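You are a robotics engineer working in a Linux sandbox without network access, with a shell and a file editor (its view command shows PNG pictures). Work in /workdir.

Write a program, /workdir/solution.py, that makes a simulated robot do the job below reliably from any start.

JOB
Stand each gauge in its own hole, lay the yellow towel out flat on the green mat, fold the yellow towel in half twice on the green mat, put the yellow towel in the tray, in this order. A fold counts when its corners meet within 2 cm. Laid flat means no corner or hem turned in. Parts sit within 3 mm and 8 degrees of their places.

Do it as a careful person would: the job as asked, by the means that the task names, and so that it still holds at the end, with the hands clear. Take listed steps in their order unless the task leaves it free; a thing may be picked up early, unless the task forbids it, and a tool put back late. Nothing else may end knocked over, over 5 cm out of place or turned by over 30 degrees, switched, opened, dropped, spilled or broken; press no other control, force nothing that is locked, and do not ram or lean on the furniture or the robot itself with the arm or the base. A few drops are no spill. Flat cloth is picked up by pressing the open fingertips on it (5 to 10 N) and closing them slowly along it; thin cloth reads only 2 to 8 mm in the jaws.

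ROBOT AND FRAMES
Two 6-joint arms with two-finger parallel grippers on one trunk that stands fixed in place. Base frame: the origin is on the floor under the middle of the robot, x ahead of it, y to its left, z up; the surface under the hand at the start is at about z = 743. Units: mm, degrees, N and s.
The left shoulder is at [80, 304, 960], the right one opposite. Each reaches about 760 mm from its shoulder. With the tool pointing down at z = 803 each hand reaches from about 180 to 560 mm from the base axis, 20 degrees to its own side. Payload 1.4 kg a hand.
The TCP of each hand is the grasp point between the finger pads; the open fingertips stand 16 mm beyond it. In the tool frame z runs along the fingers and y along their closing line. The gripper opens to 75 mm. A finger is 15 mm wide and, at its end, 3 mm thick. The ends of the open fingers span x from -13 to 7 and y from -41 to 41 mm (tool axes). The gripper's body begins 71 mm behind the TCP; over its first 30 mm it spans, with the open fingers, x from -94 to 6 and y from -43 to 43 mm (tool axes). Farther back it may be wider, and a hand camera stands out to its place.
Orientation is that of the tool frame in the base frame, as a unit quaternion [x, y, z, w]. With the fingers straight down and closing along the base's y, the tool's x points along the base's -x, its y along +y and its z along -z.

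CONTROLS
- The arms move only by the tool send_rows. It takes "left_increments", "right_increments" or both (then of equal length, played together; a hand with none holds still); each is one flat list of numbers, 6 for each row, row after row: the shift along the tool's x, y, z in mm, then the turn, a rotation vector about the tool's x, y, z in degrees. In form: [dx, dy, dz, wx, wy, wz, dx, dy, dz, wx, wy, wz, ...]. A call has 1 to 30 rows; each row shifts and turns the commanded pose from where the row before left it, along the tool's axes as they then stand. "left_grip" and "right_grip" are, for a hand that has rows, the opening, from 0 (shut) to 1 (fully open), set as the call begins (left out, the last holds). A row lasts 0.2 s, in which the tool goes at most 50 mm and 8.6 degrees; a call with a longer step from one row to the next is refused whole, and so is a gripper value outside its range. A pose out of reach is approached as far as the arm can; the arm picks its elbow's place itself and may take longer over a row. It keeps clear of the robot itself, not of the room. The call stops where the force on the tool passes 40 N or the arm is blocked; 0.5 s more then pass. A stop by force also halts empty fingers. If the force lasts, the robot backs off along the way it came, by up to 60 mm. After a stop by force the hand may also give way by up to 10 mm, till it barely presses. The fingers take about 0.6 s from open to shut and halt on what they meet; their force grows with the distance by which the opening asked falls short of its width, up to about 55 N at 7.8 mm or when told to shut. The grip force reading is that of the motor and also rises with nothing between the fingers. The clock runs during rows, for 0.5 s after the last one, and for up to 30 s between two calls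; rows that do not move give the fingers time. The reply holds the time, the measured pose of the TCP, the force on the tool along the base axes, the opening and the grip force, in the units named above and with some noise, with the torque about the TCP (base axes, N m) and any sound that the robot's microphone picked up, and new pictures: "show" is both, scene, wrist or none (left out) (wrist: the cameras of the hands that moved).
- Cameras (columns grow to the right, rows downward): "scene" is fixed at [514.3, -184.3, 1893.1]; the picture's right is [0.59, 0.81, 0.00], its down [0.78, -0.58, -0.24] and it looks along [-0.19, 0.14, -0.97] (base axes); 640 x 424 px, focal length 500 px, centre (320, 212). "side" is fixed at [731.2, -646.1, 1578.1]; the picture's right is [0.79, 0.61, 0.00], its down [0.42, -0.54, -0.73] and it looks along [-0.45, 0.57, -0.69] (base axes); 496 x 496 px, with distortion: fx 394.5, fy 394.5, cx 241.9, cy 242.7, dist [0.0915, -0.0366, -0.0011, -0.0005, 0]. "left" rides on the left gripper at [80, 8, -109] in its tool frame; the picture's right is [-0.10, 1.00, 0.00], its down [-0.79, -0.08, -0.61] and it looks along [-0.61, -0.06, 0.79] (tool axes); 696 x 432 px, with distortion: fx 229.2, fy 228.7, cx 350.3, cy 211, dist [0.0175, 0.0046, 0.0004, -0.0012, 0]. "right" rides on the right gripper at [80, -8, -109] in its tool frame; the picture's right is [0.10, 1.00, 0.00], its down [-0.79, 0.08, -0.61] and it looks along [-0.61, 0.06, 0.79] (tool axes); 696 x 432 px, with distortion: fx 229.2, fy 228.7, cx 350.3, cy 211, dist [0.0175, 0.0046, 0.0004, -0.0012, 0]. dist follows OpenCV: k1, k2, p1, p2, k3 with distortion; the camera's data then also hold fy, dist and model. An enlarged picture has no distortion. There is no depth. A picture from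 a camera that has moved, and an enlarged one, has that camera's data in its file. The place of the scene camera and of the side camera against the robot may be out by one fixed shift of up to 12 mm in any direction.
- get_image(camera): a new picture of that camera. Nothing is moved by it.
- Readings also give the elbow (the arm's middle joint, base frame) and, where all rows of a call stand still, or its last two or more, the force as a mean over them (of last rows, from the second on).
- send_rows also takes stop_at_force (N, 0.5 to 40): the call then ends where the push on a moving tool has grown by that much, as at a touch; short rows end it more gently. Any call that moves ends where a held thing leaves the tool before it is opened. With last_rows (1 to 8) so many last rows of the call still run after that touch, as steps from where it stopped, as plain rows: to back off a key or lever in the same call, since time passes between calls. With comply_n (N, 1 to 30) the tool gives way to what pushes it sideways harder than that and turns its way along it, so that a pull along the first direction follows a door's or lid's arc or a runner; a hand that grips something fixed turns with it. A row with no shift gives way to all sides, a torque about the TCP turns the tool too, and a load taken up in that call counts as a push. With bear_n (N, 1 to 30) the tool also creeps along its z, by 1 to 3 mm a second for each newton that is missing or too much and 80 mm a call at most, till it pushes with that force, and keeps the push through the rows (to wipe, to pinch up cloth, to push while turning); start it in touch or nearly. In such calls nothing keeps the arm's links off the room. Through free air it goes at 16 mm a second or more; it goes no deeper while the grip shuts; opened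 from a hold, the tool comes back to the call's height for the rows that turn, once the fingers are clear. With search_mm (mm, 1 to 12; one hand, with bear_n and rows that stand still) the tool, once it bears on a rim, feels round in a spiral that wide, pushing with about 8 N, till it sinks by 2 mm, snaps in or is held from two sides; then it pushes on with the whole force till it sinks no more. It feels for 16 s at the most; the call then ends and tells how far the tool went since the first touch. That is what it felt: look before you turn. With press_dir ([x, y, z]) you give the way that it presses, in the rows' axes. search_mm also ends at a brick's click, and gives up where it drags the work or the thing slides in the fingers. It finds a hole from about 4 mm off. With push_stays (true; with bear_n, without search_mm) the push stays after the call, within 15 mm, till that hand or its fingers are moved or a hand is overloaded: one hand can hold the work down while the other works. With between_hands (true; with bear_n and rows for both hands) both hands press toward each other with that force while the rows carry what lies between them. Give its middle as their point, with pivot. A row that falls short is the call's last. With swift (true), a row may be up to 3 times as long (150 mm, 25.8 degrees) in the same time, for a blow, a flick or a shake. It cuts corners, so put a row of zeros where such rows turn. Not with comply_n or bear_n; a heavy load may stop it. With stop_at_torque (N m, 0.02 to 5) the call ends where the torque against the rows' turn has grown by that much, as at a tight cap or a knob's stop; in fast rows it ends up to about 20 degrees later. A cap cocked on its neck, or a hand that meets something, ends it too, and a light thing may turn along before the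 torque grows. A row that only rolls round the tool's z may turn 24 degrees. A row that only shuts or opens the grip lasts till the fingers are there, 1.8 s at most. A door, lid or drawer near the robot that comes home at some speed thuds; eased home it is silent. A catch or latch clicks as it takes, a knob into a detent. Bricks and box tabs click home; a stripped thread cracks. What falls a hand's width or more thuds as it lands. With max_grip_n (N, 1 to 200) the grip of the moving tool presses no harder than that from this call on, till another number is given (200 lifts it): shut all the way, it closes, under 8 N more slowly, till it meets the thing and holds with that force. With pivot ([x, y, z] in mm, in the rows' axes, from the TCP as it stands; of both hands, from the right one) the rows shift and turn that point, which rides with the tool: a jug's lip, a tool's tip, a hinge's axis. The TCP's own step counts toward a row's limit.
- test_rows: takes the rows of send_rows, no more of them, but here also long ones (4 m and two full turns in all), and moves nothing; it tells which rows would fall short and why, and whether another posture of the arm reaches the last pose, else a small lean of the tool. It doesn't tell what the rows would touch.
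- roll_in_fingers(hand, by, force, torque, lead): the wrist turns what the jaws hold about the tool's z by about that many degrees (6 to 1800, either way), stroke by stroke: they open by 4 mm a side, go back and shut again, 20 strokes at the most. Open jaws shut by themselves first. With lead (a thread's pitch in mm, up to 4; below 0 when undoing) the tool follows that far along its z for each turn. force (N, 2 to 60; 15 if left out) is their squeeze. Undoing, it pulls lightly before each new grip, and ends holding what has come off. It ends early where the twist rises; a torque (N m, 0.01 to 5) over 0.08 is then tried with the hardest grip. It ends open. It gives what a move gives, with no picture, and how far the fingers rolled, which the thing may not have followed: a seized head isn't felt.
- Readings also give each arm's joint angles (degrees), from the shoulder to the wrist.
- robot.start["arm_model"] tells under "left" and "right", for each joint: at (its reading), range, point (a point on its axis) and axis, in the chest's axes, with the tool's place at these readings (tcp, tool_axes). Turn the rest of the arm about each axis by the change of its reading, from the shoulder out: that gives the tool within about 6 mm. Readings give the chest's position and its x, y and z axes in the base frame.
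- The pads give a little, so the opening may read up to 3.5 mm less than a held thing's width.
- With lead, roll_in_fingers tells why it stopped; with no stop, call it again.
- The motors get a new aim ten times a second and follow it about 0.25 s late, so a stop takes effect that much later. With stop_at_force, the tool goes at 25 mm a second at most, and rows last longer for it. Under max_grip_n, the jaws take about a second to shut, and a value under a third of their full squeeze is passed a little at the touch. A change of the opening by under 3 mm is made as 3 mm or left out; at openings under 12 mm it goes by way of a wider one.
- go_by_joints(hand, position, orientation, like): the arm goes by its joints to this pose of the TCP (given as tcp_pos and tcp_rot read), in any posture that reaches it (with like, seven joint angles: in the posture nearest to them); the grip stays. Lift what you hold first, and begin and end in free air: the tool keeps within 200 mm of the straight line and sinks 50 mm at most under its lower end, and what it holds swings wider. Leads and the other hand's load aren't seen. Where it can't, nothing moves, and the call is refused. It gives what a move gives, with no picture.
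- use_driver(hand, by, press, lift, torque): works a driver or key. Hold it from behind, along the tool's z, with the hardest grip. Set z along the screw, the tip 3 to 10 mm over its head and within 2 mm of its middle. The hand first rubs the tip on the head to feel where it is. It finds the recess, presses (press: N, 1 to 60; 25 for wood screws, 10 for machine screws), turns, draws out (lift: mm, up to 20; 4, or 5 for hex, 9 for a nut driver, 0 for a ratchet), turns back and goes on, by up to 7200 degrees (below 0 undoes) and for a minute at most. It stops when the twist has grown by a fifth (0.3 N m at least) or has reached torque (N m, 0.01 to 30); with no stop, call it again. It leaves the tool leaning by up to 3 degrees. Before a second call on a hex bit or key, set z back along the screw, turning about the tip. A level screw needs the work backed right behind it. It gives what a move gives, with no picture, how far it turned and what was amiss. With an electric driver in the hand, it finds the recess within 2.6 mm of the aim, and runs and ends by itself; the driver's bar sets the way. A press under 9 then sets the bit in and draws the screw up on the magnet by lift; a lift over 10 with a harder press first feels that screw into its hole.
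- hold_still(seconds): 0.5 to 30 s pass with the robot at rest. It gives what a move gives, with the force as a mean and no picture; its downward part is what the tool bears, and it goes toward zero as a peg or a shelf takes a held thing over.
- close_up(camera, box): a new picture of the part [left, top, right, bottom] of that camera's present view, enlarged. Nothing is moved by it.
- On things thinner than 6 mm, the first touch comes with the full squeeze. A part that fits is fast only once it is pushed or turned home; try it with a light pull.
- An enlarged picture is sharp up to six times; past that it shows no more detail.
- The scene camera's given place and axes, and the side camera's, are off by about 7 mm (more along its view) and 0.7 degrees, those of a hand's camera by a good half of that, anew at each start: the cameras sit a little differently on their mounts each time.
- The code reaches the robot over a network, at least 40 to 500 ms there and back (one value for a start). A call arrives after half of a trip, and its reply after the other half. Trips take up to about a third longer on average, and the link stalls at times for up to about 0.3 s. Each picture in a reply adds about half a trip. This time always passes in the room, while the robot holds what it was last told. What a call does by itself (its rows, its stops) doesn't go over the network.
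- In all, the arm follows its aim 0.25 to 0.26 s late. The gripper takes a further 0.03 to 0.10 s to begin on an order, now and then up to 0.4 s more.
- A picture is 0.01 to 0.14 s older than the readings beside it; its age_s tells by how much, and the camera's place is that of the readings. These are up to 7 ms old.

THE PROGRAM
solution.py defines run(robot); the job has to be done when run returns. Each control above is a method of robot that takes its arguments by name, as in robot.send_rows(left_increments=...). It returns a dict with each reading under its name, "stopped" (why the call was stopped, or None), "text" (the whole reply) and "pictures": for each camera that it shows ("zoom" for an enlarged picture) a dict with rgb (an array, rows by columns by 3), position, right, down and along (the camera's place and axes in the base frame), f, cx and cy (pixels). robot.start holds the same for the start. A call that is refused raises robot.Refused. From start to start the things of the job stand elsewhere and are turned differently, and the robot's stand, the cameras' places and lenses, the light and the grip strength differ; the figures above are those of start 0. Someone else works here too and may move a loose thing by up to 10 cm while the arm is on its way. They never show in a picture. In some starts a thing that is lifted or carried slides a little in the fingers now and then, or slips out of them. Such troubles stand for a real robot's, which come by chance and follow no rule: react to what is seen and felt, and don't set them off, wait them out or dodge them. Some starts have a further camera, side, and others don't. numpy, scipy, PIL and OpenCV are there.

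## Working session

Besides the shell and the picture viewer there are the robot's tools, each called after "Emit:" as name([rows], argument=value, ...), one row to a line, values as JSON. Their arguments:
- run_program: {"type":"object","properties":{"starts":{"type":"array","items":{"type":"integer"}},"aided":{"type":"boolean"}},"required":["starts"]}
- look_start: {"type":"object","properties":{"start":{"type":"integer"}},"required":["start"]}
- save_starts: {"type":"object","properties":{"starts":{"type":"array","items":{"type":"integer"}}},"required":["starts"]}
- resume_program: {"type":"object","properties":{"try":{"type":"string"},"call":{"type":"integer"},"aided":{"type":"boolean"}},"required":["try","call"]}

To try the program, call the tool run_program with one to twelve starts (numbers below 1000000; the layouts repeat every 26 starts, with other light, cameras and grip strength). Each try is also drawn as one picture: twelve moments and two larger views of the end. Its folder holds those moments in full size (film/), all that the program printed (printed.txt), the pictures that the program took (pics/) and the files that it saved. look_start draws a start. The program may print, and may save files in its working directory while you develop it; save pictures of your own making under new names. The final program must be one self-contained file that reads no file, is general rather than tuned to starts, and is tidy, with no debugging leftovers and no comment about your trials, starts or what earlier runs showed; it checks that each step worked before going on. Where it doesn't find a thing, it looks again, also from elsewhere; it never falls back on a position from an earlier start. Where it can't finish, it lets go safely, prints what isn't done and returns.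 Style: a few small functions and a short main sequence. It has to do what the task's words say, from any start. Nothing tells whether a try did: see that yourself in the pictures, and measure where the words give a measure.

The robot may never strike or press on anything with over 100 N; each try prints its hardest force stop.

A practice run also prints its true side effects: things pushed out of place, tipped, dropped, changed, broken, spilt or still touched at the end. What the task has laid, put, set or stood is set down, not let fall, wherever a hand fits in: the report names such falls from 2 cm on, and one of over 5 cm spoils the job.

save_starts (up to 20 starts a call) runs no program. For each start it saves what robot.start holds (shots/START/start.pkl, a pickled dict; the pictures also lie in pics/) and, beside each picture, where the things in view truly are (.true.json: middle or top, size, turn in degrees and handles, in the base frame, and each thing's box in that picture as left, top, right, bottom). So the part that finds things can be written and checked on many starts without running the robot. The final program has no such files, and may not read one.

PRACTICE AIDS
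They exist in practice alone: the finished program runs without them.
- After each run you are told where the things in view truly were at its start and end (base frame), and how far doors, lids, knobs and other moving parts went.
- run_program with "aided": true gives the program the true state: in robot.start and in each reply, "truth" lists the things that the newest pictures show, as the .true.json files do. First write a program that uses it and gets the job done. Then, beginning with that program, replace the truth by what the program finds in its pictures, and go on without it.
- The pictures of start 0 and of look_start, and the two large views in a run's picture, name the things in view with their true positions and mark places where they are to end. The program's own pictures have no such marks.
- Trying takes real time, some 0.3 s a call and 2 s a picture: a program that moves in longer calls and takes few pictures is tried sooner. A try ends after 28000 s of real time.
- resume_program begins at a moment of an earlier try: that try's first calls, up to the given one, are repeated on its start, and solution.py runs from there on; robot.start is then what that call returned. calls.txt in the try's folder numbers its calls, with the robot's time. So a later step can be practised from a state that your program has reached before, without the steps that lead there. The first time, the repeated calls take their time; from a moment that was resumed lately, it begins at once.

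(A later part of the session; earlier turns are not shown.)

Emit:
run_program(starts=[0,1,2,3,4,7,9,10], aided=true)

```text
start 0: the program ran to its end; ended at 125 s after 69 calls; force stops 0; side effects: none; picture: runs/032_start0/film.png
truly, at the start (base frame, mm): oak block middle [548.0, 361.0, 755.0], turned 20.0 degrees; sixteen millimetre gauge middle [419.0, 350.0, 771.0], turned -100.0 degrees; twenty millimetre gauge middle [217.0, 445.0, 771.0], turned -179.0 degrees; twenty-four millimetre gauge middle [217.0, 301.0, 771.0], turned 148.0 degrees; twenty-eight millimetre gauge middle [251.0, 512.0, 771.0], turned 42.0 degrees; thirty-two millimetre gauge middle [412.0, 299.0, 771.0], turned -82.0 degrees; thirty-six millimetre gauge middle [451.0, 498.0, 771.0], turned 126.0 degrees; forty millimetre gauge middle [282.0, 368.0, 771.0], turned -151.0 degrees; yellow towel middle [333.0, -134.0, 763.0], its own corners [[322.0, -191.0, 744.0], [372.0, -224.0, 790.0], [435.0, -115.0, 744.0], [260.0, -10.0, 744.0]], 29% lying open; green mat top [455.0, 0.0, 743.0], turned -90.0 degrees; tray top [370.0, -385.0, 744.0], turned -90.0 degrees
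truly, at the end (base frame, mm): oak block middle [548.0, 361.0, 755.0], turned 20.0 degrees; sixteen millimetre gauge middle [419.0, 350.0, 771.0], turned -100.0 degrees; twenty millimetre gauge middle [217.0, 445.0, 771.0], turned -179.0 degrees; twenty-four millimetre gauge middle [217.0, 301.0, 771.0], turned 148.0 degrees; twenty-eight millimetre gauge middle [251.0, 512.0, 771.0], turned 42.0 degrees; thirty-two millimetre gauge middle [412.0, 299.0, 771.0], turned -82.0 degrees; thirty-six millimetre gauge middle [451.0, 498.0, 771.0], turned 126.0 degrees; forty millimetre gauge middle [282.0, 368.0, 771.0], turned -151.0 degrees; yellow towel middle [427.0, -11.0, 752.0], its own corners [[363.0, 219.0, 752.0], [353.0, -3.0, 744.0], [493.0, -225.0, 753.0], [347.0, -78.0, 756.0]], 40% lying open; green mat top [455.0, 0.0, 743.0], turned -90.0 degrees; tray top [370.0, -385.0, 744.0], turned -90.0 degrees; tray middle [370.0, -385.0, 755.0], turned -90.0 degrees
[17 21s] calib [456.1  -0.1   0. ] 0.69 5 5
real 203 cpu 3

start 1: the program ran to its end; ended at 142 s after 68 calls; force stops 0; side effects: none; picture: runs/032_start1/film.png
truly, at the start (base frame, mm): oak block middle [567.0, 305.0, 755.0], turned -156.0 degrees; sixteen millimetre gauge middle [442.0, 327.0, 771.0], turned 140.0 degrees; twenty millimetre gauge middle [265.0, 307.0, 771.0], turned -77.0 degrees; twenty-four millimetre gauge middle [373.0, 345.0, 771.0], turned -66.0 degrees; twenty-eight millimetre gauge middle [537.0, 422.0, 771.0], turned 25.0 degrees; thirty-two millimetre gauge middle [388.0, 421.0, 771.0], turned -86.0 degrees; thirty-six millimetre gauge middle [250.0, 229.0, 771.0], turned 156.0 degrees; forty millimetre gauge middle [322.0, 278.0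, 771.0], turned -43.0 degrees; yellow towel middle [374.0, -144.0, 764.0], its own corners [[379.0, -191.0, 744.0], [462.0, -206.0, 772.0], [487.0, -156.0, 744.0], [315.0, -13.0, 744.0]], 28% lying open; green mat top [505.0, -50.0, 743.0], turned -90.0 degrees; tray top [420.0, -435.0, 744.0], turned -90.0 degrees
truly, at the end (base frame, mm): oak block middle [567.0, 305.0, 755.0], turned -156.0 degrees; sixteen millimetre gauge middle [442.0, 327.0, 771.0], turned 140.0 degrees; twenty millimetre gauge middle [265.0, 307.0, 771.0], turned -77.0 degrees; twenty-four millimetre gauge middle [373.0, 345.0, 771.0], turned -66.0 degrees; twenty-eight millimetre gauge middle [537.0, 422.0, 771.0], turned 25.0 degrees; thirty-two millimetre gauge middle [388.0, 421.0, 771.0], turned -86.0 degrees; thirty-six millimetre gauge middle [250.0, 229.0, 771.0], turned 156.0 degrees; forty millimetre gauge middle [322.0, 278.0, 771.0], turned -43.0 degrees; yellow towel middle [372.0, -22.0, 757.0], its own corners [[384.0, -143.0, 744.0], [388.0, -225.0, 746.0], [376.0, 82.0, 744.0], [376.0, 194.0, 744.0]], 36% lying open; green mat top [505.0, -50.0, 743.0], turned -90.0 degrees; tray top [420.0, -435.0, 744.0], turned -90.0 degrees; tray middle [420.0, -435.0, 755.0], turned -90.0 degrees
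[17 22s] calib [506.  -50.4  -0.2] 0.61 5 5
real 250 cpu 4

start 2: the program ran to its end; ended at 115 s after 66 calls; force stops 0; side effects: none; picture: runs/032_start2/film.png
truly, at the start (base frame, mm): oak block middle [581.0, 369.0, 755.0], turned -156.0 degrees; sixteen millimetre gauge middle [350.0, 355.0, 771.0], turned 38.0 degrees; twenty millimetre gauge middle [329.0, 451.0, 771.0], turned -106.0 degrees; twenty-four millimetre gauge middle [220.0, 215.0, 771.0], turned -139.0 degrees; twenty-eight millimetre gauge middle [395.0, 324.0, 771.0], turned 86.0 degrees; thirty-two millimetre gauge middle [464.0, 227.0, 771.0], turned -171.0 degrees; thirty-six millimetre gauge middle [335.0, 245.0, 771.0], turned -96.0 degrees; forty millimetre gauge middle [241.0, 318.0, 771.0], turned -150.0 degrees; yellow towel middle [306.0, -195.0, 762.0], its own corners [[308.0, -246.0, 744.0], [375.0, -261.0, 777.0], [420.0, -151.0, 744.0], [208.0, -70.0, 744.0]], 33% lying open; green mat top [455.0, -100.0, 743.0], turned -90.0 degrees; tray top [370.0, -485.0, 744.0], turned -90.0 degrees
truly, at the end (base frame, mm): oak block middle [581.0, 369.0, 755.0], turned -156.0 degrees; sixteen millimetre gauge middle [350.0, 355.0, 771.0], turned 38.0 degrees; twenty millimetre gauge middle [329.0, 451.0, 771.0], turned -106.0 degrees; twenty-four millimetre gauge middle [220.0, 215.0, 771.0], turned -139.0 degrees; twenty-eight millimetre gauge middle [395.0, 324.0, 771.0], turned 86.0 degrees; thirty-two millimetre gauge middle [464.0, 227.0, 771.0], turned -171.0 degrees; thirty-six millimetre gauge middle [335.0, 245.0, 771.0], turned -96.0 degrees; forty millimetre gauge middle [241.0, 318.0, 771.0], turned -150.0 degrees; yellow towel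 middle [306.0, -195.0, 762.0], its own corners [[308.0, -246.0, 744.0], [375.0, -261.0, 777.0], [420.0, -151.0, 744.0], [208.0, -70.0, 744.0]], 33% lying open; green mat top [455.0, -100.0, 743.0], turned -90.0 degrees; tray top [370.0, -485.0, 744.0], turned -90.0 degrees; tray middle [370.0, -485.0, 755.0], turned -90.0 degrees; folded blue t-shirt middle [333.0, 934.0, 792.0], turned -90.0 degrees
[17 20s] calib [ 455.5 -100.1    0.2] 0.75 4 4
real 117 cpu 4

start 3: the program ran to its end; ended at 139 s after 64 calls; force stops 0; side effects: none; picture: runs/032_start3/film.png
truly, at the start (base frame, mm): oak block middle [616.0, 358.0, 755.0], turned 92.0 degrees; sixteen millimetre gauge middle [417.0, 350.0, 771.0], turned -143.0 degrees; twenty millimetre gauge middle [561.0, 243.0, 771.0], turned -93.0 degrees; twenty-four millimetre gauge middle [347.0, 432.0, 771.0], turned 70.0 degrees; twenty-eight millimetre gauge middle [328.0, 344.0, 771.0], turned -174.0 degrees; thirty-two millimetre gauge middle [521.0, 384.0, 771.0], turned 3.0 degrees; thirty-six millimetre gauge middle [467.0, 312.0, 771.0], turned 82.0 degrees; forty millimetre gauge middle [436.0, 418.0, 771.0], turned -166.0 degrees; yellow towel middle [382.0, -214.0, 761.0], its own corners [[383.0, -276.0, 744.0], [398.0, -371.0, 772.0], [406.0, -157.0, 744.0], [267.0, -136.0, 741.0]], 29% lying open; green mat top [555.0, -50.0, 743.0], turned -90.0 degrees; tray top [470.0, -435.0, 744.0], turned -90.0 degrees; tray middle [470.0, -435.0, 755.0], turned -90.0 degrees
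truly, at the end (base frame, mm): oak block middle [616.0, 358.0, 755.0], turned 92.0 degrees; sixteen millimetre gauge middle [417.0, 350.0, 771.0], turned -143.0 degrees; twenty millimetre gauge middle [561.0, 243.0, 771.0], turned -93.0 degrees; twenty-four millimetre gauge middle [347.0, 432.0, 771.0], turned 70.0 degrees; twenty-eight millimetre gauge middle [328.0, 344.0, 771.0], turned -174.0 degrees; thirty-two millimetre gauge middle [521.0, 384.0, 771.0], turned 3.0 degrees; thirty-six millimetre gauge middle [467.0, 312.0, 771.0], turned 82.0 degrees; forty millimetre gauge middle [436.0, 418.0, 771.0], turned -166.0 degrees; yellow towel middle [408.0, -45.0, 756.0], its own corners [[408.0, 170.0, 755.0], [337.0, -7.0, 744.0], [412.0, -200.0, 744.0], [493.0, -33.0, 744.0]], 39% lying open; green mat top [555.0, -50.0, 743.0], turned -90.0 degrees; tray top [470.0, -418.0, 744.0], turned -91.0 degrees; tray middle [470.0, -418.0, 755.0], turned -91.0 degrees
[17 26s] calib [556.6 -49.9   0.2] 0.65 5 5
[58 130s] STOPPED stopped in row 4 (right hand): the held thing left the tool; the commanded pose is now the measured one
real 218 cpu 3

start 4: the program ran to its end; ended at 131 s after 67 calls; force stops 0; side effects: none; picture: runs/032_start4/film.png
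truly, at the start (base frame, mm): oak block middle [679.0, 353.0, 755.0], turned 178.0 degrees; sixteen millimetre gauge middle [439.0, 467.0, 771.0], turned 74.0 degrees; twenty millimetre gauge middle [564.0, 293.0, 771.0], turned 139.0 degrees; twenty-four millimetre gauge middle [562.0, 474.0, 771.0], turned -24.0 degrees; twenty-eight millimetre gauge middle [441.0, 277.0, 771.0], turned -48.0 degrees; thirty-two millimetre gauge middle [380.0, 414.0, 771.0], turned -161.0 degrees; thirty-six millimetre gauge middle [448.0, 389.0, 771.0], turned 69.0 degrees; forty millimetre gauge middle [522.0, 356.0, 771.0], turned -177.0 degrees; yellow towel middle [391.0, -194.0, 760.0], its own corners [[364.0, -223.0, 744.0], [447.0, -329.0, 769.0], [454.0, -222.0, 744.0], [340.0, -50.0, 744.0]], 31% lying open; green mat top [555.0, -50.0, 743.0], turned -90.0 degrees; tray top [470.0, -435.0, 744.0], turned -90.0 degrees; tray middle [470.0, -435.0, 755.0], turned -90.0 degrees
truly, at the end (base frame, mm): oak block middle [679.0, 353.0, 755.0], turned 178.0 degrees; sixteen millimetre gauge middle [439.0, 467.0, 771.0], turned 74.0 degrees; twenty millimetre gauge middle [564.0, 293.0, 771.0], turned 139.0 degrees; twenty-four millimetre gauge middle [562.0, 474.0, 771.0], turned -24.0 degrees; twenty-eight millimetre gauge middle [441.0, 277.0, 771.0], turned -48.0 degrees; thirty-two millimetre gauge middle [380.0, 414.0, 771.0], turned -161.0 degrees; thirty-six millimetre gauge middle [448.0, 389.0, 771.0], turned 69.0 degrees; forty millimetre gauge middle [522.0, 356.0, 771.0], turned -177.0 degrees; yellow towel middle [422.0, 67.0, 752.0], its own corners [[438.0, 37.0, 744.0], [419.0, -145.0, 748.0], [439.0, 208.0, 744.0], [399.0, 198.0, 744.0]], 43% lying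 open; green mat top [555.0, -50.0, 743.0], turned -90.0 degrees; tray top [470.0, -435.0, 744.0], turned -90.0 degrees; tray middle [470.0, -435.0, 755.0], turned -90.0 degrees
[17 21s] calib [555.5 -51.   -0.1] 0.69 5 5
real 210 cpu 3

start 7: the program ran to its end; ended at 185 s after 94 calls; force stops 0; side effects: none; picture: runs/032_start7/film.png
truly, at the start (base frame, mm): oak block middle [613.0, 405.0, 755.0], turned 13.0 degrees; sixteen millimetre gauge middle [356.0, 399.0, 771.0], turned 4.0 degrees; twenty millimetre gauge middle [457.0, 529.0, 771.0], turned -146.0 degrees; twenty-four millimetre gauge middle [474.0, 462.0, 771.0], turned 29.0 degrees; twenty-eight millimetre gauge middle [400.0, 371.0, 771.0], turned 151.0 degrees; thirty-two millimetre gauge middle [360.0, 500.0, 771.0], turned -91.0 degrees; thirty-six millimetre gauge middle [525.0, 589.0, 771.0], turned 156.0 degrees; forty millimetre gauge middle [330.0, 564.0, 771.0], turned -46.0 degrees; yellow towel middle [376.0, -97.0, 762.0], its own corners [[378.0, -144.0, 744.0], [473.0, -140.0, 744.0], [461.0, -54.0, 744.0], [324.0, 23.0, 744.0]], 31% lying open; green mat top [555.0, 50.0, 743.0], turned -90.0 degrees; tray top [470.0, -335.0, 744.0], turned -90.0 degrees
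truly, at the end (base frame, mm): oak block middle [613.0, 405.0, 755.0], turned 13.0 degrees; sixteen millimetre gauge middle [356.0, 399.0, 771.0], turned 4.0 degrees; twenty millimetre gauge middle [457.0, 529.0, 771.0], turned -146.0 degrees; twenty-four millimetre gauge middle [474.0, 462.0, 771.0], turned 29.0 degrees; twenty-eight millimetre gauge middle [400.0, 371.0, 771.0], turned 151.0 degrees; thirty-two millimetre gauge middle [360.0, 500.0, 771.0], turned -91.0 degrees; thirty-six millimetre gauge middle [525.0, 589.0, 771.0], turned 156.0 degrees; forty millimetre gauge middle [330.0, 564.0, 771.0], turned -46.0 degrees; yellow towel middle [439.0, 16.0, 753.0], its own corners [[428.0, -216.0, 747.0], [476.0, -39.0, 744.0], [514.0, 197.0, 750.0], [454.0, 123.0, 750.0]], 39% lying open; green mat top [555.0, 50.0, 743.0], turned -90.0 degrees; tray top [470.0, -335.0, 744.0], turned -90.0 degrees; tray middle [470.0, -335.0, 755.0], turned -90.0 degrees
[17 23s] calib [557.1  50.4   0.1] 0.67 5 5
real 305 cpu 3

start 9: the program ran to its end; ended at 151 s after 65 calls; force stops 1, the hardest at 40 N; side effects: none; picture: runs/032_start9/film.png
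truly, at the start (base frame, mm): oak block middle [623.0, 356.0, 755.0], turned 174.0 degrees; sixteen millimetre gauge middle [505.0, 402.0, 771.0], turned -143.0 degrees; twenty millimetre gauge middle [260.0, 389.0, 771.0], turned 98.0 degrees; twenty-four millimetre gauge middle [387.0, 244.0, 771.0], turned -121.0 degrees; twenty-eight millimetre gauge middle [447.0, 334.0, 771.0], turned 179.0 degrees; thirty-two millimetre gauge middle [266.0, 295.0, 771.0], turned -159.0 degrees; thirty-six millimetre gauge middle [344.0, 436.0, 771.0], turned -134.0 degrees; forty millimetre gauge middle [528.0, 252.0, 771.0], turned 72.0 degrees; yellow towel middle [338.0, -208.0, 766.0], its own corners [[337.0, -263.0, 744.0], [457.0, -216.0, 744.0], [428.0, -170.0, 744.0], [237.0, -149.0, 743.0]], 25% lying open; green mat top [505.0, -50.0, 743.0], turned -90.0 degrees; tray top [420.0, -435.0, 744.0], turned -90.0 degrees
truly, at the end (base frame, mm): oak block middle [623.0, 356.0, 755.0], turned 174.0 degrees; sixteen millimetre gauge middle [505.0, 402.0, 771.0], turned -143.0 degrees; twenty millimetre gauge middle [260.0, 389.0, 771.0], turned 98.0 degrees; twenty-four millimetre gauge middle [387.0, 244.0, 771.0], turned -121.0 degrees; twenty-eight millimetre gauge middle [447.0, 334.0, 771.0], turned 179.0 degrees; thirty-two millimetre gauge middle [266.0, 295.0, 771.0], turned -159.0 degrees; thirty-six millimetre gauge middle [344.0, 436.0, 771.0], turned -134.0 degrees; forty millimetre gauge middle [528.0, 252.0, 771.0], turned 72.0 degrees; yellow towel middle [343.0, 25.0, 753.0], its own corners [[356.0, -158.0, 748.0], [327.0, -134.0, 745.0], [424.0, 96.0, 746.0], [405.0, 123.0, 744.0]], 37% lying open; green mat top [505.0, -50.0, 743.0], turned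 -90.0 degrees; tray top [420.0, -435.0, 744.0], turned -90.0 degrees; tray middle [420.0, -435.0, 755.0], turned -90.0 degrees
[17 27s] calib [507.1 -48.6   0.3] 0.62 3 5
[57 136s] STOPPED stopped in row 3 (right hand): the force on the tool passed its limit at 40 N (the readings are from after the stop); the commanded pose is now the measured one
real 226 cpu 4

start 10: the program ran to its end; ended at 143 s after 73 calls; force stops 1, the hardest at 40 N; side effects: none; picture: runs/032_start10/film.png
truly, at the start (base frame, mm): oak block middle [438.0, 243.0, 755.0], turned 0.0 degrees; sixteen millimetre gauge middle [292.0, 219.0, 771.0], turned 17.0 degrees; twenty millimetre gauge middle [451.0, 337.0, 771.0], turned 165.0 degrees; twenty-four millimetre gauge middle [319.0, 440.0, 771.0], turned 117.0 degrees; twenty-eight millimetre gauge middle [366.0, 371.0, 771.0], turned 139.0 degrees; thirty-two millimetre gauge middle [234.0, 225.0, 771.0], turned 109.0 degrees; thirty-six millimetre gauge middle [218.0, 334.0, 771.0], turned -46.0 degrees; forty millimetre gauge middle [450.0, 450.0, 771.0], turned 9.0 degrees; yellow towel middle [332.0, -209.0, 762.0], its own corners [[334.0, -256.0, 744.0], [428.0, -248.0, 744.0], [442.0, -181.0, 744.0], [247.0, -82.0, 744.0]], 31% lying open; green mat top [455.0, -100.0, 743.0], turned -90.0 degrees; tray top [370.0, -485.0, 744.0], turned -90.0 degrees
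truly, at the end (base frame, mm): oak block middle [438.0, 243.0, 755.0], turned 0.0 degrees; sixteen millimetre gauge middle [292.0, 219.0, 771.0], turned 17.0 degrees; twenty millimetre gauge middle [451.0, 337.0, 771.0], turned 165.0 degrees; twenty-four millimetre gauge middle [319.0, 440.0, 771.0], turned 117.0 degrees; twenty-eight millimetre gauge middle [366.0, 371.0, 771.0], turned 139.0 degrees; thirty-two millimetre gauge middle [234.0, 225.0, 771.0], turned 109.0 degrees; thirty-six millimetre gauge middle [218.0, 334.0, 771.0], turned -46.0 degrees; forty millimetre gauge middle [450.0, 450.0, 771.0], turned 9.0 degrees; yellow towel middle [484.0, -3.0, 753.0], its own corners [[624.0, 112.0, 773.0], [633.0, -96.0, 775.0], [369.0, -163.0, 750.0], [317.0, 95.0, 744.0]], 62% lying open; green mat top [455.0, -100.0, 743.0], turned -90.0 degrees; tray top [370.0, -485.0, 744.0], turned -90.0 degrees; tray middle [370.0, -485.0, 755.0], turned -90.0 degrees
[17 22s] calib [ 457.1 -100.9   -0.3] 0.6 4 5
[27 42s] STOPPED stopped in row 3 (right hand): the force on the tool passed its limit at 40 N (the readings are from after the stop); the commanded pose is now the measured one
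real 240 cpu 3
```

```bash
cd /workdir && ls && ls src && wc -l src/* && cat build.sh
```

```text
__pycache__
around.pkl
bl.pkl
build.sh
cal.pkl
cam.py
kin.py
last.py
lib.py
mont.py
mv.py
mv2.py
pics
poses.pkl
res.sh
runs
shots
show.py
show2.py
solution.py
src
src_ctx3
start0
state
t1.py
t10.py
t11.py
t12.py
t13.py
t14.py
t15.py
t16.py
t17.py
t18.py
t19.py
t2.py
t20.py
t21.py
t22.py
t23.py
t24.py
t25.py
t26.py
t27.py
t28.py
t29.py
t3.py
t30.py
t31.py
t32.py
t33.py
t34.py
t35.py
t36.py
t4.py
t40.py
t41.py
t42.py
t43.py
t5.py
t6.py
t7.py
t8.py
t9.py
tab.py
v
vs.py
a_core.py
b_calib.py
c_plan.py
d_see.py
dev.py
e_gauges.py
f_towel.py
w0.py
w1.py
x1.py
x2.py
x3.py
x4.py
x5.py
x6.py
y0.py
y1.py
y2.py
y3.py
y4.py
z1.py
z2.py
z3.py
z4.py
z5.py
   445 src/a_core.py
   132 src/b_calib.py
     7 src/c_plan.py
   173 src/d_see.py
    73 src/dev.py
   452 src/e_gauges.py
   287 src/f_towel.py
    87 src/w0.py
    16 src/w1.py
    25 src/x1.py
    56 src/x2.py
    18 src/x3.py
    55 src/x4.py
    31 src/x5.py
     7 src/x6.py
    25 src/y0.py
    59 src/y1.py
   104 src/y2.py
    21 src/y3.py
    17 src/y4.py
    32 src/z1.py
    14 src/z2.py
     6 src/z3.py
    15 src/z4.py
     8 src/z5.py
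  2165 total
#!/bin/bash
cd /workdir/src; cat "$@" > ../solution.py; python3 -m py_compile ../solution.py
```

```bash
cd /workdir && cat src/a_core.py
```

```text
from itertools import permutations, product

import cv2
import numpy as np
from scipy import ndimage
from scipy.optimize import least_squares, linear_sum_assignment
from scipy.spatial.transform import Rotation

TABLE_Z, MAT_Z, MAT_HALF = 740.0, 743.0, 260.0
UP = np.array([0.0, 0.0, 1.0])


class Failed(Exception):
    """A step could not be done."""


# ---------------------------------------------------------------- geometry

def rot(x=0.0, y=0.0, z=0.0):
    return cv2.Rodrigues(np.radians([x, y, z]).astype(float))[0]


def rotvec(R):
    """Rotation vector in degrees, exact for tiny turns too."""
    v = np.array([R[2, 1] - R[1, 2], R[0, 2] - R[2, 0], R[1, 0] - R[0, 1]]) / 2
    if np.trace(R) > 2.99:
        return np.degrees(v * (1 + v @ v / 6))
    return np.degrees(cv2.Rodrigues(R)[0].ravel())


def frame(p=(0, 0, 0), R=None):
    T = np.eye(4)
    T[:3, 3] = p
    T[:3, :3] = np.eye(3) if R is None else R
    return T


def twist(x):
    return frame(x[:3], rot(*x[3:6]))


def flat(x, y, yaw, z=0.0):
    return frame((x, y, z), rot(z=yaw))


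def inv(T):
    return frame(-T[:3, :3].T @ T[:3, 3], T[:3, :3].T)


def apply(T, points):
    return np.asarray(points, float) @ T[:3, :3].T + T[:3, 3]


def shifted(T, by):
    return frame(T[:3, 3] + by, T[:3, :3])


def blend(A, B, t):
    turn = rot(*(t * rotvec(A[:3, :3].T @ B[:3, :3])))
    return frame(A[:3, 3] + t * (B[:3, 3] - A[:3, 3]), A[:3, :3] @ turn)


def unit(v):
    return v / (np.linalg.norm(v, axis=-1, keepdims=True) + 1e-12)


def dist(a, b):
    return np.linalg.norm(np.subtract(a, b), axis=-1)


def heading(v):
    return np.degrees(np.arctan2(v[1], v[0]))


def toward(angle):
    return np.array([np.cos(np.radians(angle)), np.sin(np.radians(angle))])


def wrap(angle):
    return (angle + 180) % 360 - 180


def tool(p, yaw=0.0, tilt=0.0):
    """Tool pose with level jaws, the fingers leaning by tilt from straight down toward yaw."""
    return frame(p, rot(z=yaw) @ rot(y=-tilt) @ np.diag([-1.0, 1.0, -1.0]))


# ---------------------------------------------------------------- cameras

class View:
    """A picture with the pose of its camera."""

    def __init__(self, pic):
        self.rgb = pic["rgb"]
        u, _, vt = np.linalg.svd(np.array([pic["right"], pic["down"], pic["along"]]).T)
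        self.pose = self.read = frame(pic["position"], u @ vt)
        self.f = pic["f"]
        self.K = np.array([[self.f, 0, pic["cx"]], [0, pic.get("fy", self.f), pic["cy"]], [0, 0, 1.0]])
        self.dist = np.array(pic.get("dist", np.zeros(5)), float)

    @property
    def eye(self):
        return self.pose[:3, 3]

    def pixels(self, points, pose=None):
        p = apply(inv(self.pose if pose is None else pose), points)
        x, y = p[..., 0] / np.maximum(p[..., 2], 1), p[..., 1] / np.maximum(p[..., 2], 1)
        k1, k2, p1, p2, k3 = self.dist
        r = np.minimum(x * x + y * y, 6.0)
        g = 1 + r * (k1 + r * (k2 + r * k3))
        u, v = x * g + 2 * p1 * x * y + p2 * (r + 2 * x * x), y * g + p1 * (r + 2 * y * y) + 2 * p2 * x * y
        return np.stack([self.f * u + self.K[0, 2] - 0.5, self.K[1, 1] * v + self.K[1, 2] - 0.5], -1)

    def rays(self, pixels):
        """Unit rays in the camera's own axes."""
        n = cv2.undistortPoints(np.asarray(pixels, float).reshape(-1, 1, 2) + 0.5, self.K, self.dist).reshape(-1, 2)
        return unit(np.c_[n, np.ones(len(n))])

    def on_level(self, pixels, z):
        d = self.rays(pixels) @ self.pose[:3, :3].T
        return self.eye + d * ((z - self.eye[2]) / np.minimum(d[:, 2], -1e-3))[:, None]

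    def shows(self, pixels, margin=0):
        size = np.array(self.rgb.shape[1::-1])
        return ((pixels >= margin) & (pixels <= size - 1 - margin)).all(-1)

    def from_above(self, image, centre, half, z, step):
        """The image laid onto a level plane: columns along x, rows along y."""
        g = np.arange(-half, half, step)
        x, y = np.meshgrid(g + centre[0], g + centre[1])
        m = self.pixels(np.dstack([x, y, np.full_like(x, z)])).astype(np.float32)
        return cv2.remap(image, m[..., 0], m[..., 1], cv2.INTER_LINEAR)


def sample(image, pixels):
    return ndimage.map_coordinates(image, [pixels[..., 1], pixels[..., 0]], order=1, mode="nearest")


class Colours:
    """Masks of the things' colours in a picture."""

    def __init__(self, rgb, blur=0.8):
        r, g, b = cv2.GaussianBlur(rgb.astype(np.float32), (0, 0), blur).transpose(2, 0, 1)
        self.light = (r + g + b) / 3
        total = r + g + b + 15
        self.greenness, self.warmth = (g - (r + b) / 2) / total, (r - b) / total
        self.redness, self.yellowness = (r - g) / total, (g - b) / total
        self.green = (self.greenness > 0.04) & (self.redness < -0.04)
        self.red = (self.redness > 0.22) & (self.yellowness < 0.08)
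        self.yellow = (self.yellowness > 0.15) & (self.redness > 0)
        self.oak = (self.warmth > 0.06) & (self.yellowness > 0.015) & (self.redness > 0) & ~self.red & ~self.yellow


def blobs(mask, least):
    """The connected parts of a mask, the largest first."""
    _, labels, stats, _ = cv2.connectedComponentsWithStats(mask.astype(np.uint8))
    order = 1 + np.argsort(-stats[1:, cv2.CC_STAT_AREA])
    return [labels == i for i in order if stats[i, cv2.CC_STAT_AREA] >= least]


def outline(mask):
    contours, _ = cv2.findContours(mask.astype(np.uint8), cv2.RETR_EXTERNAL, cv2.CHAIN_APPROX_NONE)
    return max(contours, key=cv2.contourArea)[:, 0].astype(float)


def find_edges(field, pixels, normals, reach):
    """Where the field falls most steeply along each normal: the pixels, and by how much it falls."""
    s = np.arange(-reach - 1, reach + 1.01, 0.25)
    values = sample(field, pixels[:, None] + s[:, None] * normals[:, None])
    fall = values[:, :-8] - values[:, 8:]
    near = np.abs(np.arange(fall.shape[1]) - fall.argmax(1)[:, None]) < 7
    weight = np.clip(fall - 0.6 * fall.max(1, keepdims=True), 0, None) * near
    return pixels + normals * (weight @ s[4:-4] / (weight.sum(1) + 1e-9))[:, None], fall.max(1)


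# ---------------------------------------------------------------- arms

SHOULDER_OUT, UPPER_ARM, FOREARM, WRIST_DROP, ELBOW_STRAIGHT = 20.0, 264.0, 252.3, 74.0, 13.76
WRIST_IN_TOOL = np.array([-44.0, 0.0, -166.3])
JOINT_LOW = np.array([-140.0, -80.0, 29.0, -86.0, -86.0, -116.0])
JOINT_HIGH = np.array([140.0, 115.0, 170.0, 86.0, 86.0, 116.0])
PLAY = np.array([0.165, 0, 0, 0, 0, 0])  # degrees by which a joint trails its motor
SOFTNESS = np.array([0.72, 0.72, 0.72, 5.7, 5.7, 5.7])  # degrees for each N m
BEAM = (flat(50, 0, 0), (112, 432), 0, 885)
# Balls (x, y, z, radius) in the tool frame that cover the fingers, the gripper's body, the wrist and the camera.
HAND = np.array([(x, side * y, z, r) for side in (1, -1) for x, y, z, r in (
    (3, 14, 12, 5), (-9, 14, 12, 5), (-5, 16, -5, 11), (-10, 20, -35, 16), (-15, 30, -75, 22), (-65, 25, -90, 30))]
    + [(-44, 0, -130, 40), (-44, 0, -166, 45), (30, 4, -109, 10), (55, 6, -109, 8), (80, 8, -109, 17)], float)


def clearance(T, things, balls=HAND):
    """The least gap between the hand and the things, each an upright rounded box: (place, half size, radius, top)."""
    centres, gaps = apply(T, balls[:, :3]), []
    for place, half, radius, top in things:
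        out = np.linalg.norm(np.maximum(np.abs(apply(inv(place), centres)[:, :2]) - half, 0), axis=1) - radius
        gaps.append(np.hypot(np.maximum(out, 0), np.maximum(centres[:, 2] - top, 0)))
    return (np.array(gaps) - balls[:, 3]).min()


class Arm:
    """Kinematics of one arm. Its errors: six joint offsets, a shift of its base, and the seat of its camera."""

    def __init__(self, name, start):
        self.name = name
        self.side = 1 if name == "left" else -1
        points = np.add(start["arm_model"][name]["point"], start["chest position"])
        self.base = np.r_[points[0, :2], points[1, 2]]
        self.errors, self.command, self.held, self.load, self.sag = np.zeros(15), None, None, 0.0, np.zeros(6)
        self.usual, self.lately, self.run, self.q = np.zeros((2, 6)), np.zeros((2, 6)), np.zeros(6), np.zeros(6)
        self.read(start)
        self.mount = inv(self.forward(self.motors)) @ View(start["pictures"][name]).read

    def read(self, reply):
        turn = Rotation.from_quat(reply[self.name + "_tcp_rot"]).as_matrix()
        self.follow(frame(reply[self.name + "_tcp_pos"], turn))
        self.width, self.angles = reply[self.name + "_width"], list(reply[self.name + "_joint angles"])

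    def follow(self, T):
        """Takes in the tool's pose as the motors tell it."""
        self.motors = self.solve(T)
        self.q = np.clip(self.q, self.motors - PLAY, self.motors + PLAY)

    def forward(self, q):
        a, b, c = np.radians([q[1], q[1] + q[2] - ELBOW_STRAIGHT, q[1] + q[2] + q[3] - 180])
        out = SHOULDER_OUT + UPPER_ARM * np.sin(a) + FOREARM * np.sin(b) - WRIST_DROP * np.sin(c)
        up = UPPER_ARM * np.cos(a) + FOREARM * np.cos(b) - WRIST_DROP * np.cos(c)
        R = rot(z=q[0]) @ rot(y=np.degrees(c)) @ rot(x=q[4]) @ rot(z=q[5]) @ np.diag([-1.0, 1.0, -1.0])
        return frame(self.base + np.r_[out * toward(q[0]), up] - R @ WRIST_IN_TOOL, R)

    def solve(self, T):
        wrist = apply(T, WRIST_IN_TOOL) - self.base
        M = rot(z=-heading(wrist)) @ T[:3, :3] @ np.diag([-1.0, 1.0, -1.0])
        pitch = np.arctan2(M[0, 2], M[2, 2])
        out = np.hypot(*wrist[:2]) - SHOULDER_OUT + WRIST_DROP * np.sin(pitch)
        up = wrist[2] + WRIST_DROP * np.cos(pitch)
        cosine = (out ** 2 + up ** 2 - UPPER_ARM ** 2 - FOREARM ** 2) / (2 * UPPER_ARM * FOREARM)
        bend = np.arccos(np.clip(cosine, -1, 1))
        lift = np.arctan2(out, up) - np.arctan2(FOREARM * np.sin(bend), UPPER_ARM + FOREARM * np.cos(bend))
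        q = np.degrees([0, lift, bend, pitch - lift - bend, -np.arcsin(np.clip(M[1, 2], -1, 1)),
                        np.arctan2(M[1, 0], M[1, 1])])
        return q + [heading(wrist), 0, ELBOW_STRAIGHT - 100 * max(cosine - 1, 0), 180 - ELBOW_STRAIGHT, 0, 0]

    def true_pose(self, q, errors):
        return shifted(self.forward(q + errors[:6]), errors[6:9])

    def true_camera(self, q, errors):
        return self.true_pose(q, errors) @ self.mount @ twist(errors[9:])

    @property
    def pose(self):
        return self.true_pose(self.q, self.errors)

    @property
    def at(self):
        return self.pose[:3, 3]

    def joints(self, T):
        return self.solve(shifted(T, -self.errors[6:9])) - self.errors[:6]

    def margin(self, *poses):
        """Degrees left to the nearest joint limit."""
        q = np.array([self.joints(T) for T in poses])
        return min((q - JOINT_LOW).min(), (JOINT_HIGH - q).min())

    def upright(self, p, yaw, least=0):
        """The pose at p with the least tilt that the arm takes with ease."""
        poses = [tool(p, yaw, tilt) for tilt in range(least, 95, 5)]
        return max(poses, key=lambda T: min(self.margin(T), 4))

    def bearing(self, p):
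        return heading(np.subtract(p[:2], self.base[:2]))

    def lead(self, q, way):
        """Degrees by which each joint's aim has to lie ahead of it to move it that way (1 or -1)."""
        out = dist(apply(self.forward(q), WRIST_IN_TOOL)[:2], self.base[:2]) / 500
        friction = np.array([0.42, 0.1 + 1.8 * out, 0.95, 1.25, 1.15, 0.8])
        return way * (friction + PLAY) - [0, 0.25, 0.2, 0.15, 0, 0] + np.where(way > 0, *(self.usual + self.lately))

    def aims(self, path):
        """Joint aims that make the joints follow the path in spite of their friction and the load."""
        aims, last, lead = [self.command], self.q, np.clip(self.command - self.sag - self.q, -4, 4)
        for q in np.clip(path, JOINT_LOW, JOINT_HIGH):
            way, share = np.where(q > last, 1, -1), np.minimum(np.abs(q - last) / 0.1, 1)
            self.lately = self.lately * np.exp(-np.abs(q - last) / 3)
            self.run = np.where(way * self.run > 0, self.run, self.run * (1 - share)) + q - last
            lead = lead + share * (self.lead(q, way) - lead)
            levers = np.degrees([self.forward(q + turn)[2, 3] - self.forward(q)[2, 3] for turn in np.eye(6)]) / 1000
            self.sag = SOFTNESS * levers * self.load
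            aims.append(q + lead + self.sag)
            last = q
        self.command, self.q = aims[-1], last - self.run
        return aims

    def learn(self, before):
        """After a free move, the joints that moved show how much lead they take."""
        way = np.where(self.run > 0, 1, -1)
        more = np.clip(self.command - self.sag - self.q - self.lead(self.q, way), -0.8, 0.8)
        sure = ((np.abs(self.q - before) > 0.15) | (more * way > 0)) & (np.abs(self.run) > 0.1)
        sure = np.array([way > 0, way < 0]) & sure
        self.lately = self.lately + sure * more
        lasting = 0.15 * sure * self.lately
        self.usual, self.lately = self.usual + lasting, self.lately - lasting


def steps_between(A, B, mm, degrees):
    return max(dist(A[:3, 3], B[:3, 3]) / mm, np.linalg.norm(rotvec(A[:3, :3].T @ B[:3, :3])) / degrees)


def eased(path):
    """The path from its second point on, slowing down at the end."""
    return path[1:-1] + [path[-1] + share * (path[-2] - path[-1]) for share in (0.4, 0.1, 0)]


def row(A, B):
    step = inv(A) @ B
    return [float(v) for v in np.r_[step[:3, 3], rotvec(step[:3, :3])]]


class Rig:
    """The robot: two arms, their cameras and the fixed cameras."""

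    def __init__(self, robot):
        self.robot = robot
        self.left, self.right = self.arms = [Arm(name, robot.start) for name in ("left", "right")]
        self.plain = {name: View(pic) for name, pic in robot.start["pictures"].items()}
        self.fixed = {name: view.read for name, view in self.plain.items() if name in ("scene", "side")}
        self.mat = None

    def call(self, control, **arguments):
        reply = getattr(self.robot, control)(**arguments)
        for arm in self.arms:
            arm.read(reply)
        return reply

    def camera(self, name):
        arm = self.left if name == "left" else self.right
        return self.fixed[name] if name in self.fixed else arm.true_camera(arm.q, arm.errors)

    def look(self, camera, around=None, margin=8):
        """A picture; with points given, enlarged to the part that shows them."""
        if around is None:
            view = View(self.robot.get_image(camera=camera)["pictures"][camera])
        else:
            pixels = self.plain[camera].pixels(around, self.camera(camera))
            size = np.array(self.plain[camera].rgb.shape[1::-1])
            middle = np.clip((pixels.min(0) + pixels.max(0)) / 2, 0, size)
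            half = np.maximum((pixels.max(0) - pixels.min(0)) / 2 + margin, size / 12)
            box = np.r_[np.maximum(middle - half, 0), np.minimum(middle + half, size)]
            view = View(self.robot.close_up(camera=camera, box=[int(v) for v in box])["pictures"]["zoom"])
        for arm in self.arms:
            if arm.name == camera:
                arm.follow(view.read @ inv(arm.mount))
                view.q = arm.q
        view.pose = self.camera(camera)
        return view

    def take_command(self, arm):
        """Aims the arm at where it stands, so that the pose which the rows start from is known."""
        T, arm.command = arm.forward(arm.q + arm.sag), arm.q + arm.sag
        try:
            self.call("go_by_joints", hand=arm.name, position=T[:3, 3].tolist(), like=arm.angles,
                      orientation=Rotation.from_matrix(T[:3, :3]).as_quat().tolist())
        except self.robot.Refused as e:
            DEBUG('refused', e)

    def play(self, paths, grips=None, rest=2, pressing=False, **options):
        """Runs joint paths of equal length, one point a row."""
        for arm in paths:
            if arm.command is None:
                self.take_command(arm)
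        if rest:
            paths = {arm: eased([arm.q] + path) for arm, path in paths.items()}
        before = {arm: arm.q for arm in paths}
        aims = {arm: arm.aims(path) for arm, path in paths.items()}
        rows = {arm: [] for arm in paths}
        for k in range(len(next(iter(paths.values())))):
            ends = {arm: (arm.forward(q[k]), arm.forward(q[k + 1])) for arm, q in aims.items()}
            n = 1 + int(max(steps_between(A, B, 49, 8.4) for A, B in ends.values()))
            for arm, (A, B) in ends.items():
                rows[arm] += [row(blend(A, B, i / n), blend(A, B, (i + 1) / n)) for i in range(n)]
        for arm in paths:
            rows[arm] += [[0.0] * 6] * rest
        for arm, width in (grips or {}).items():
            options[arm.name + "_grip"] = float(np.clip(width / 75, 0, 1))
        for k in range(0, len(next(iter(rows.values()))), 30):
            part = {arm.name + "_increments": sum(r[k:k + 30], []) for arm, r in rows.items()}
            stopped = self.call("send_rows", **part, **options)["stopped"]
            if stopped:
                for arm in paths:
                    arm.command = None
                raise Failed(stopped)
        for arm, path in paths.items():
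            DEBUG_MOVE(arm, paths[arm], rest, pressing)
        off = {arm: np.abs(arm.q - np.clip(path[-1], JOINT_LOW, JOINT_HIGH)).max() for arm, path in paths.items()}
        if max(off.values()) > 15:
            DEBUG('held back', off.values())
            for arm in paths:
                arm.command = None
            raise Failed("an arm was held back")
        for arm in paths if rest and not pressing else ():
            if off[arm] < 2.5:
                arm.learn(before[arm])
            else:
                OUT('astray', arm.name, paths[arm][-1], arm.q - paths[arm][-1])
                arm.command = None

    def move(self, routes, speed=200.0, wiggle=0.0, **options):
        """Takes each hand straight from pose to pose of its route, all in step, swaying sideways by wiggle mm."""
        paths, last = {arm: [] for arm in routes}, {arm: arm.pose for arm in routes}
        for k in range(len(next(iter(routes.values())))):
            n = 1 + int(max(steps_between(last[arm], r[k], speed / 5, speed / 28) for arm, r in routes.items()))
            for arm, route in routes.items():
                paths[arm] += [arm.joints(blend(last[arm], route[k], (i + 1) / n)) for i in range(n)]
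                last[arm] = route[k]
        for arm, path in paths.items():
            for k, q in enumerate(path[:-1]):
                q[0] += (-1) ** (k // 2) * np.degrees(wiggle / dist(arm.at[:2], arm.base[:2]))
        self.play(paths, **options)

    def swing(self, goals, degrees=7.0, **options):
        """Takes the hands to their goals by turning each joint evenly, without dipping or nearing the robot's beam."""
        turns = {arm: arm.joints(T) - arm.q for arm, T in goals.items()}
        shares = np.linspace(0, 1, 2 + int(np.abs(list(turns.values())).max() / degrees))[1:]
        paths = {arm: [] for arm in goals}
        for arm, goal in goals.items():
            gap = min(30, clearance(arm.pose, [BEAM]), clearance(goal, [BEAM]))
            for t in shares:
                T = arm.true_pose(arm.q + t * turns[arm], arm.errors)
                dip = (1 - t) * arm.at[2] + t * goal[2, 3] - T[2, 3]
                lifts = [shifted(T, (max(dip, 0) + lift) * UP) for lift in range(0, 100, 10)]
                paths[arm].append(arm.joints(next((T for T in lifts if clearance(T, [BEAM]) > gap - 1), lifts[-1])))
        self.play(paths, **options)

    def settle(self, goals, within=1.5, tries=3):
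        """Takes out what is left of the hands' errors after a move."""
        for _ in range(tries):
            off = {arm: [T] for arm, T in goals.items() if steps_between(arm.pose, T, within, within * 0.7) > 1}
            if off:
                self.move(off, 60, rest=1)

    def grip(self, widths, rows=4, **options):
        """Sets the jaws while the hands stand still."""
        still = {arm.name + "_increments": [0.0] * 6 * rows for arm in widths}
        grips = {arm.name + "_grip": float(np.clip(w / 75, 0, 1)) for arm, w in widths.items() if w is not None}
        return self.call("send_rows", **still, **grips, **options)
```

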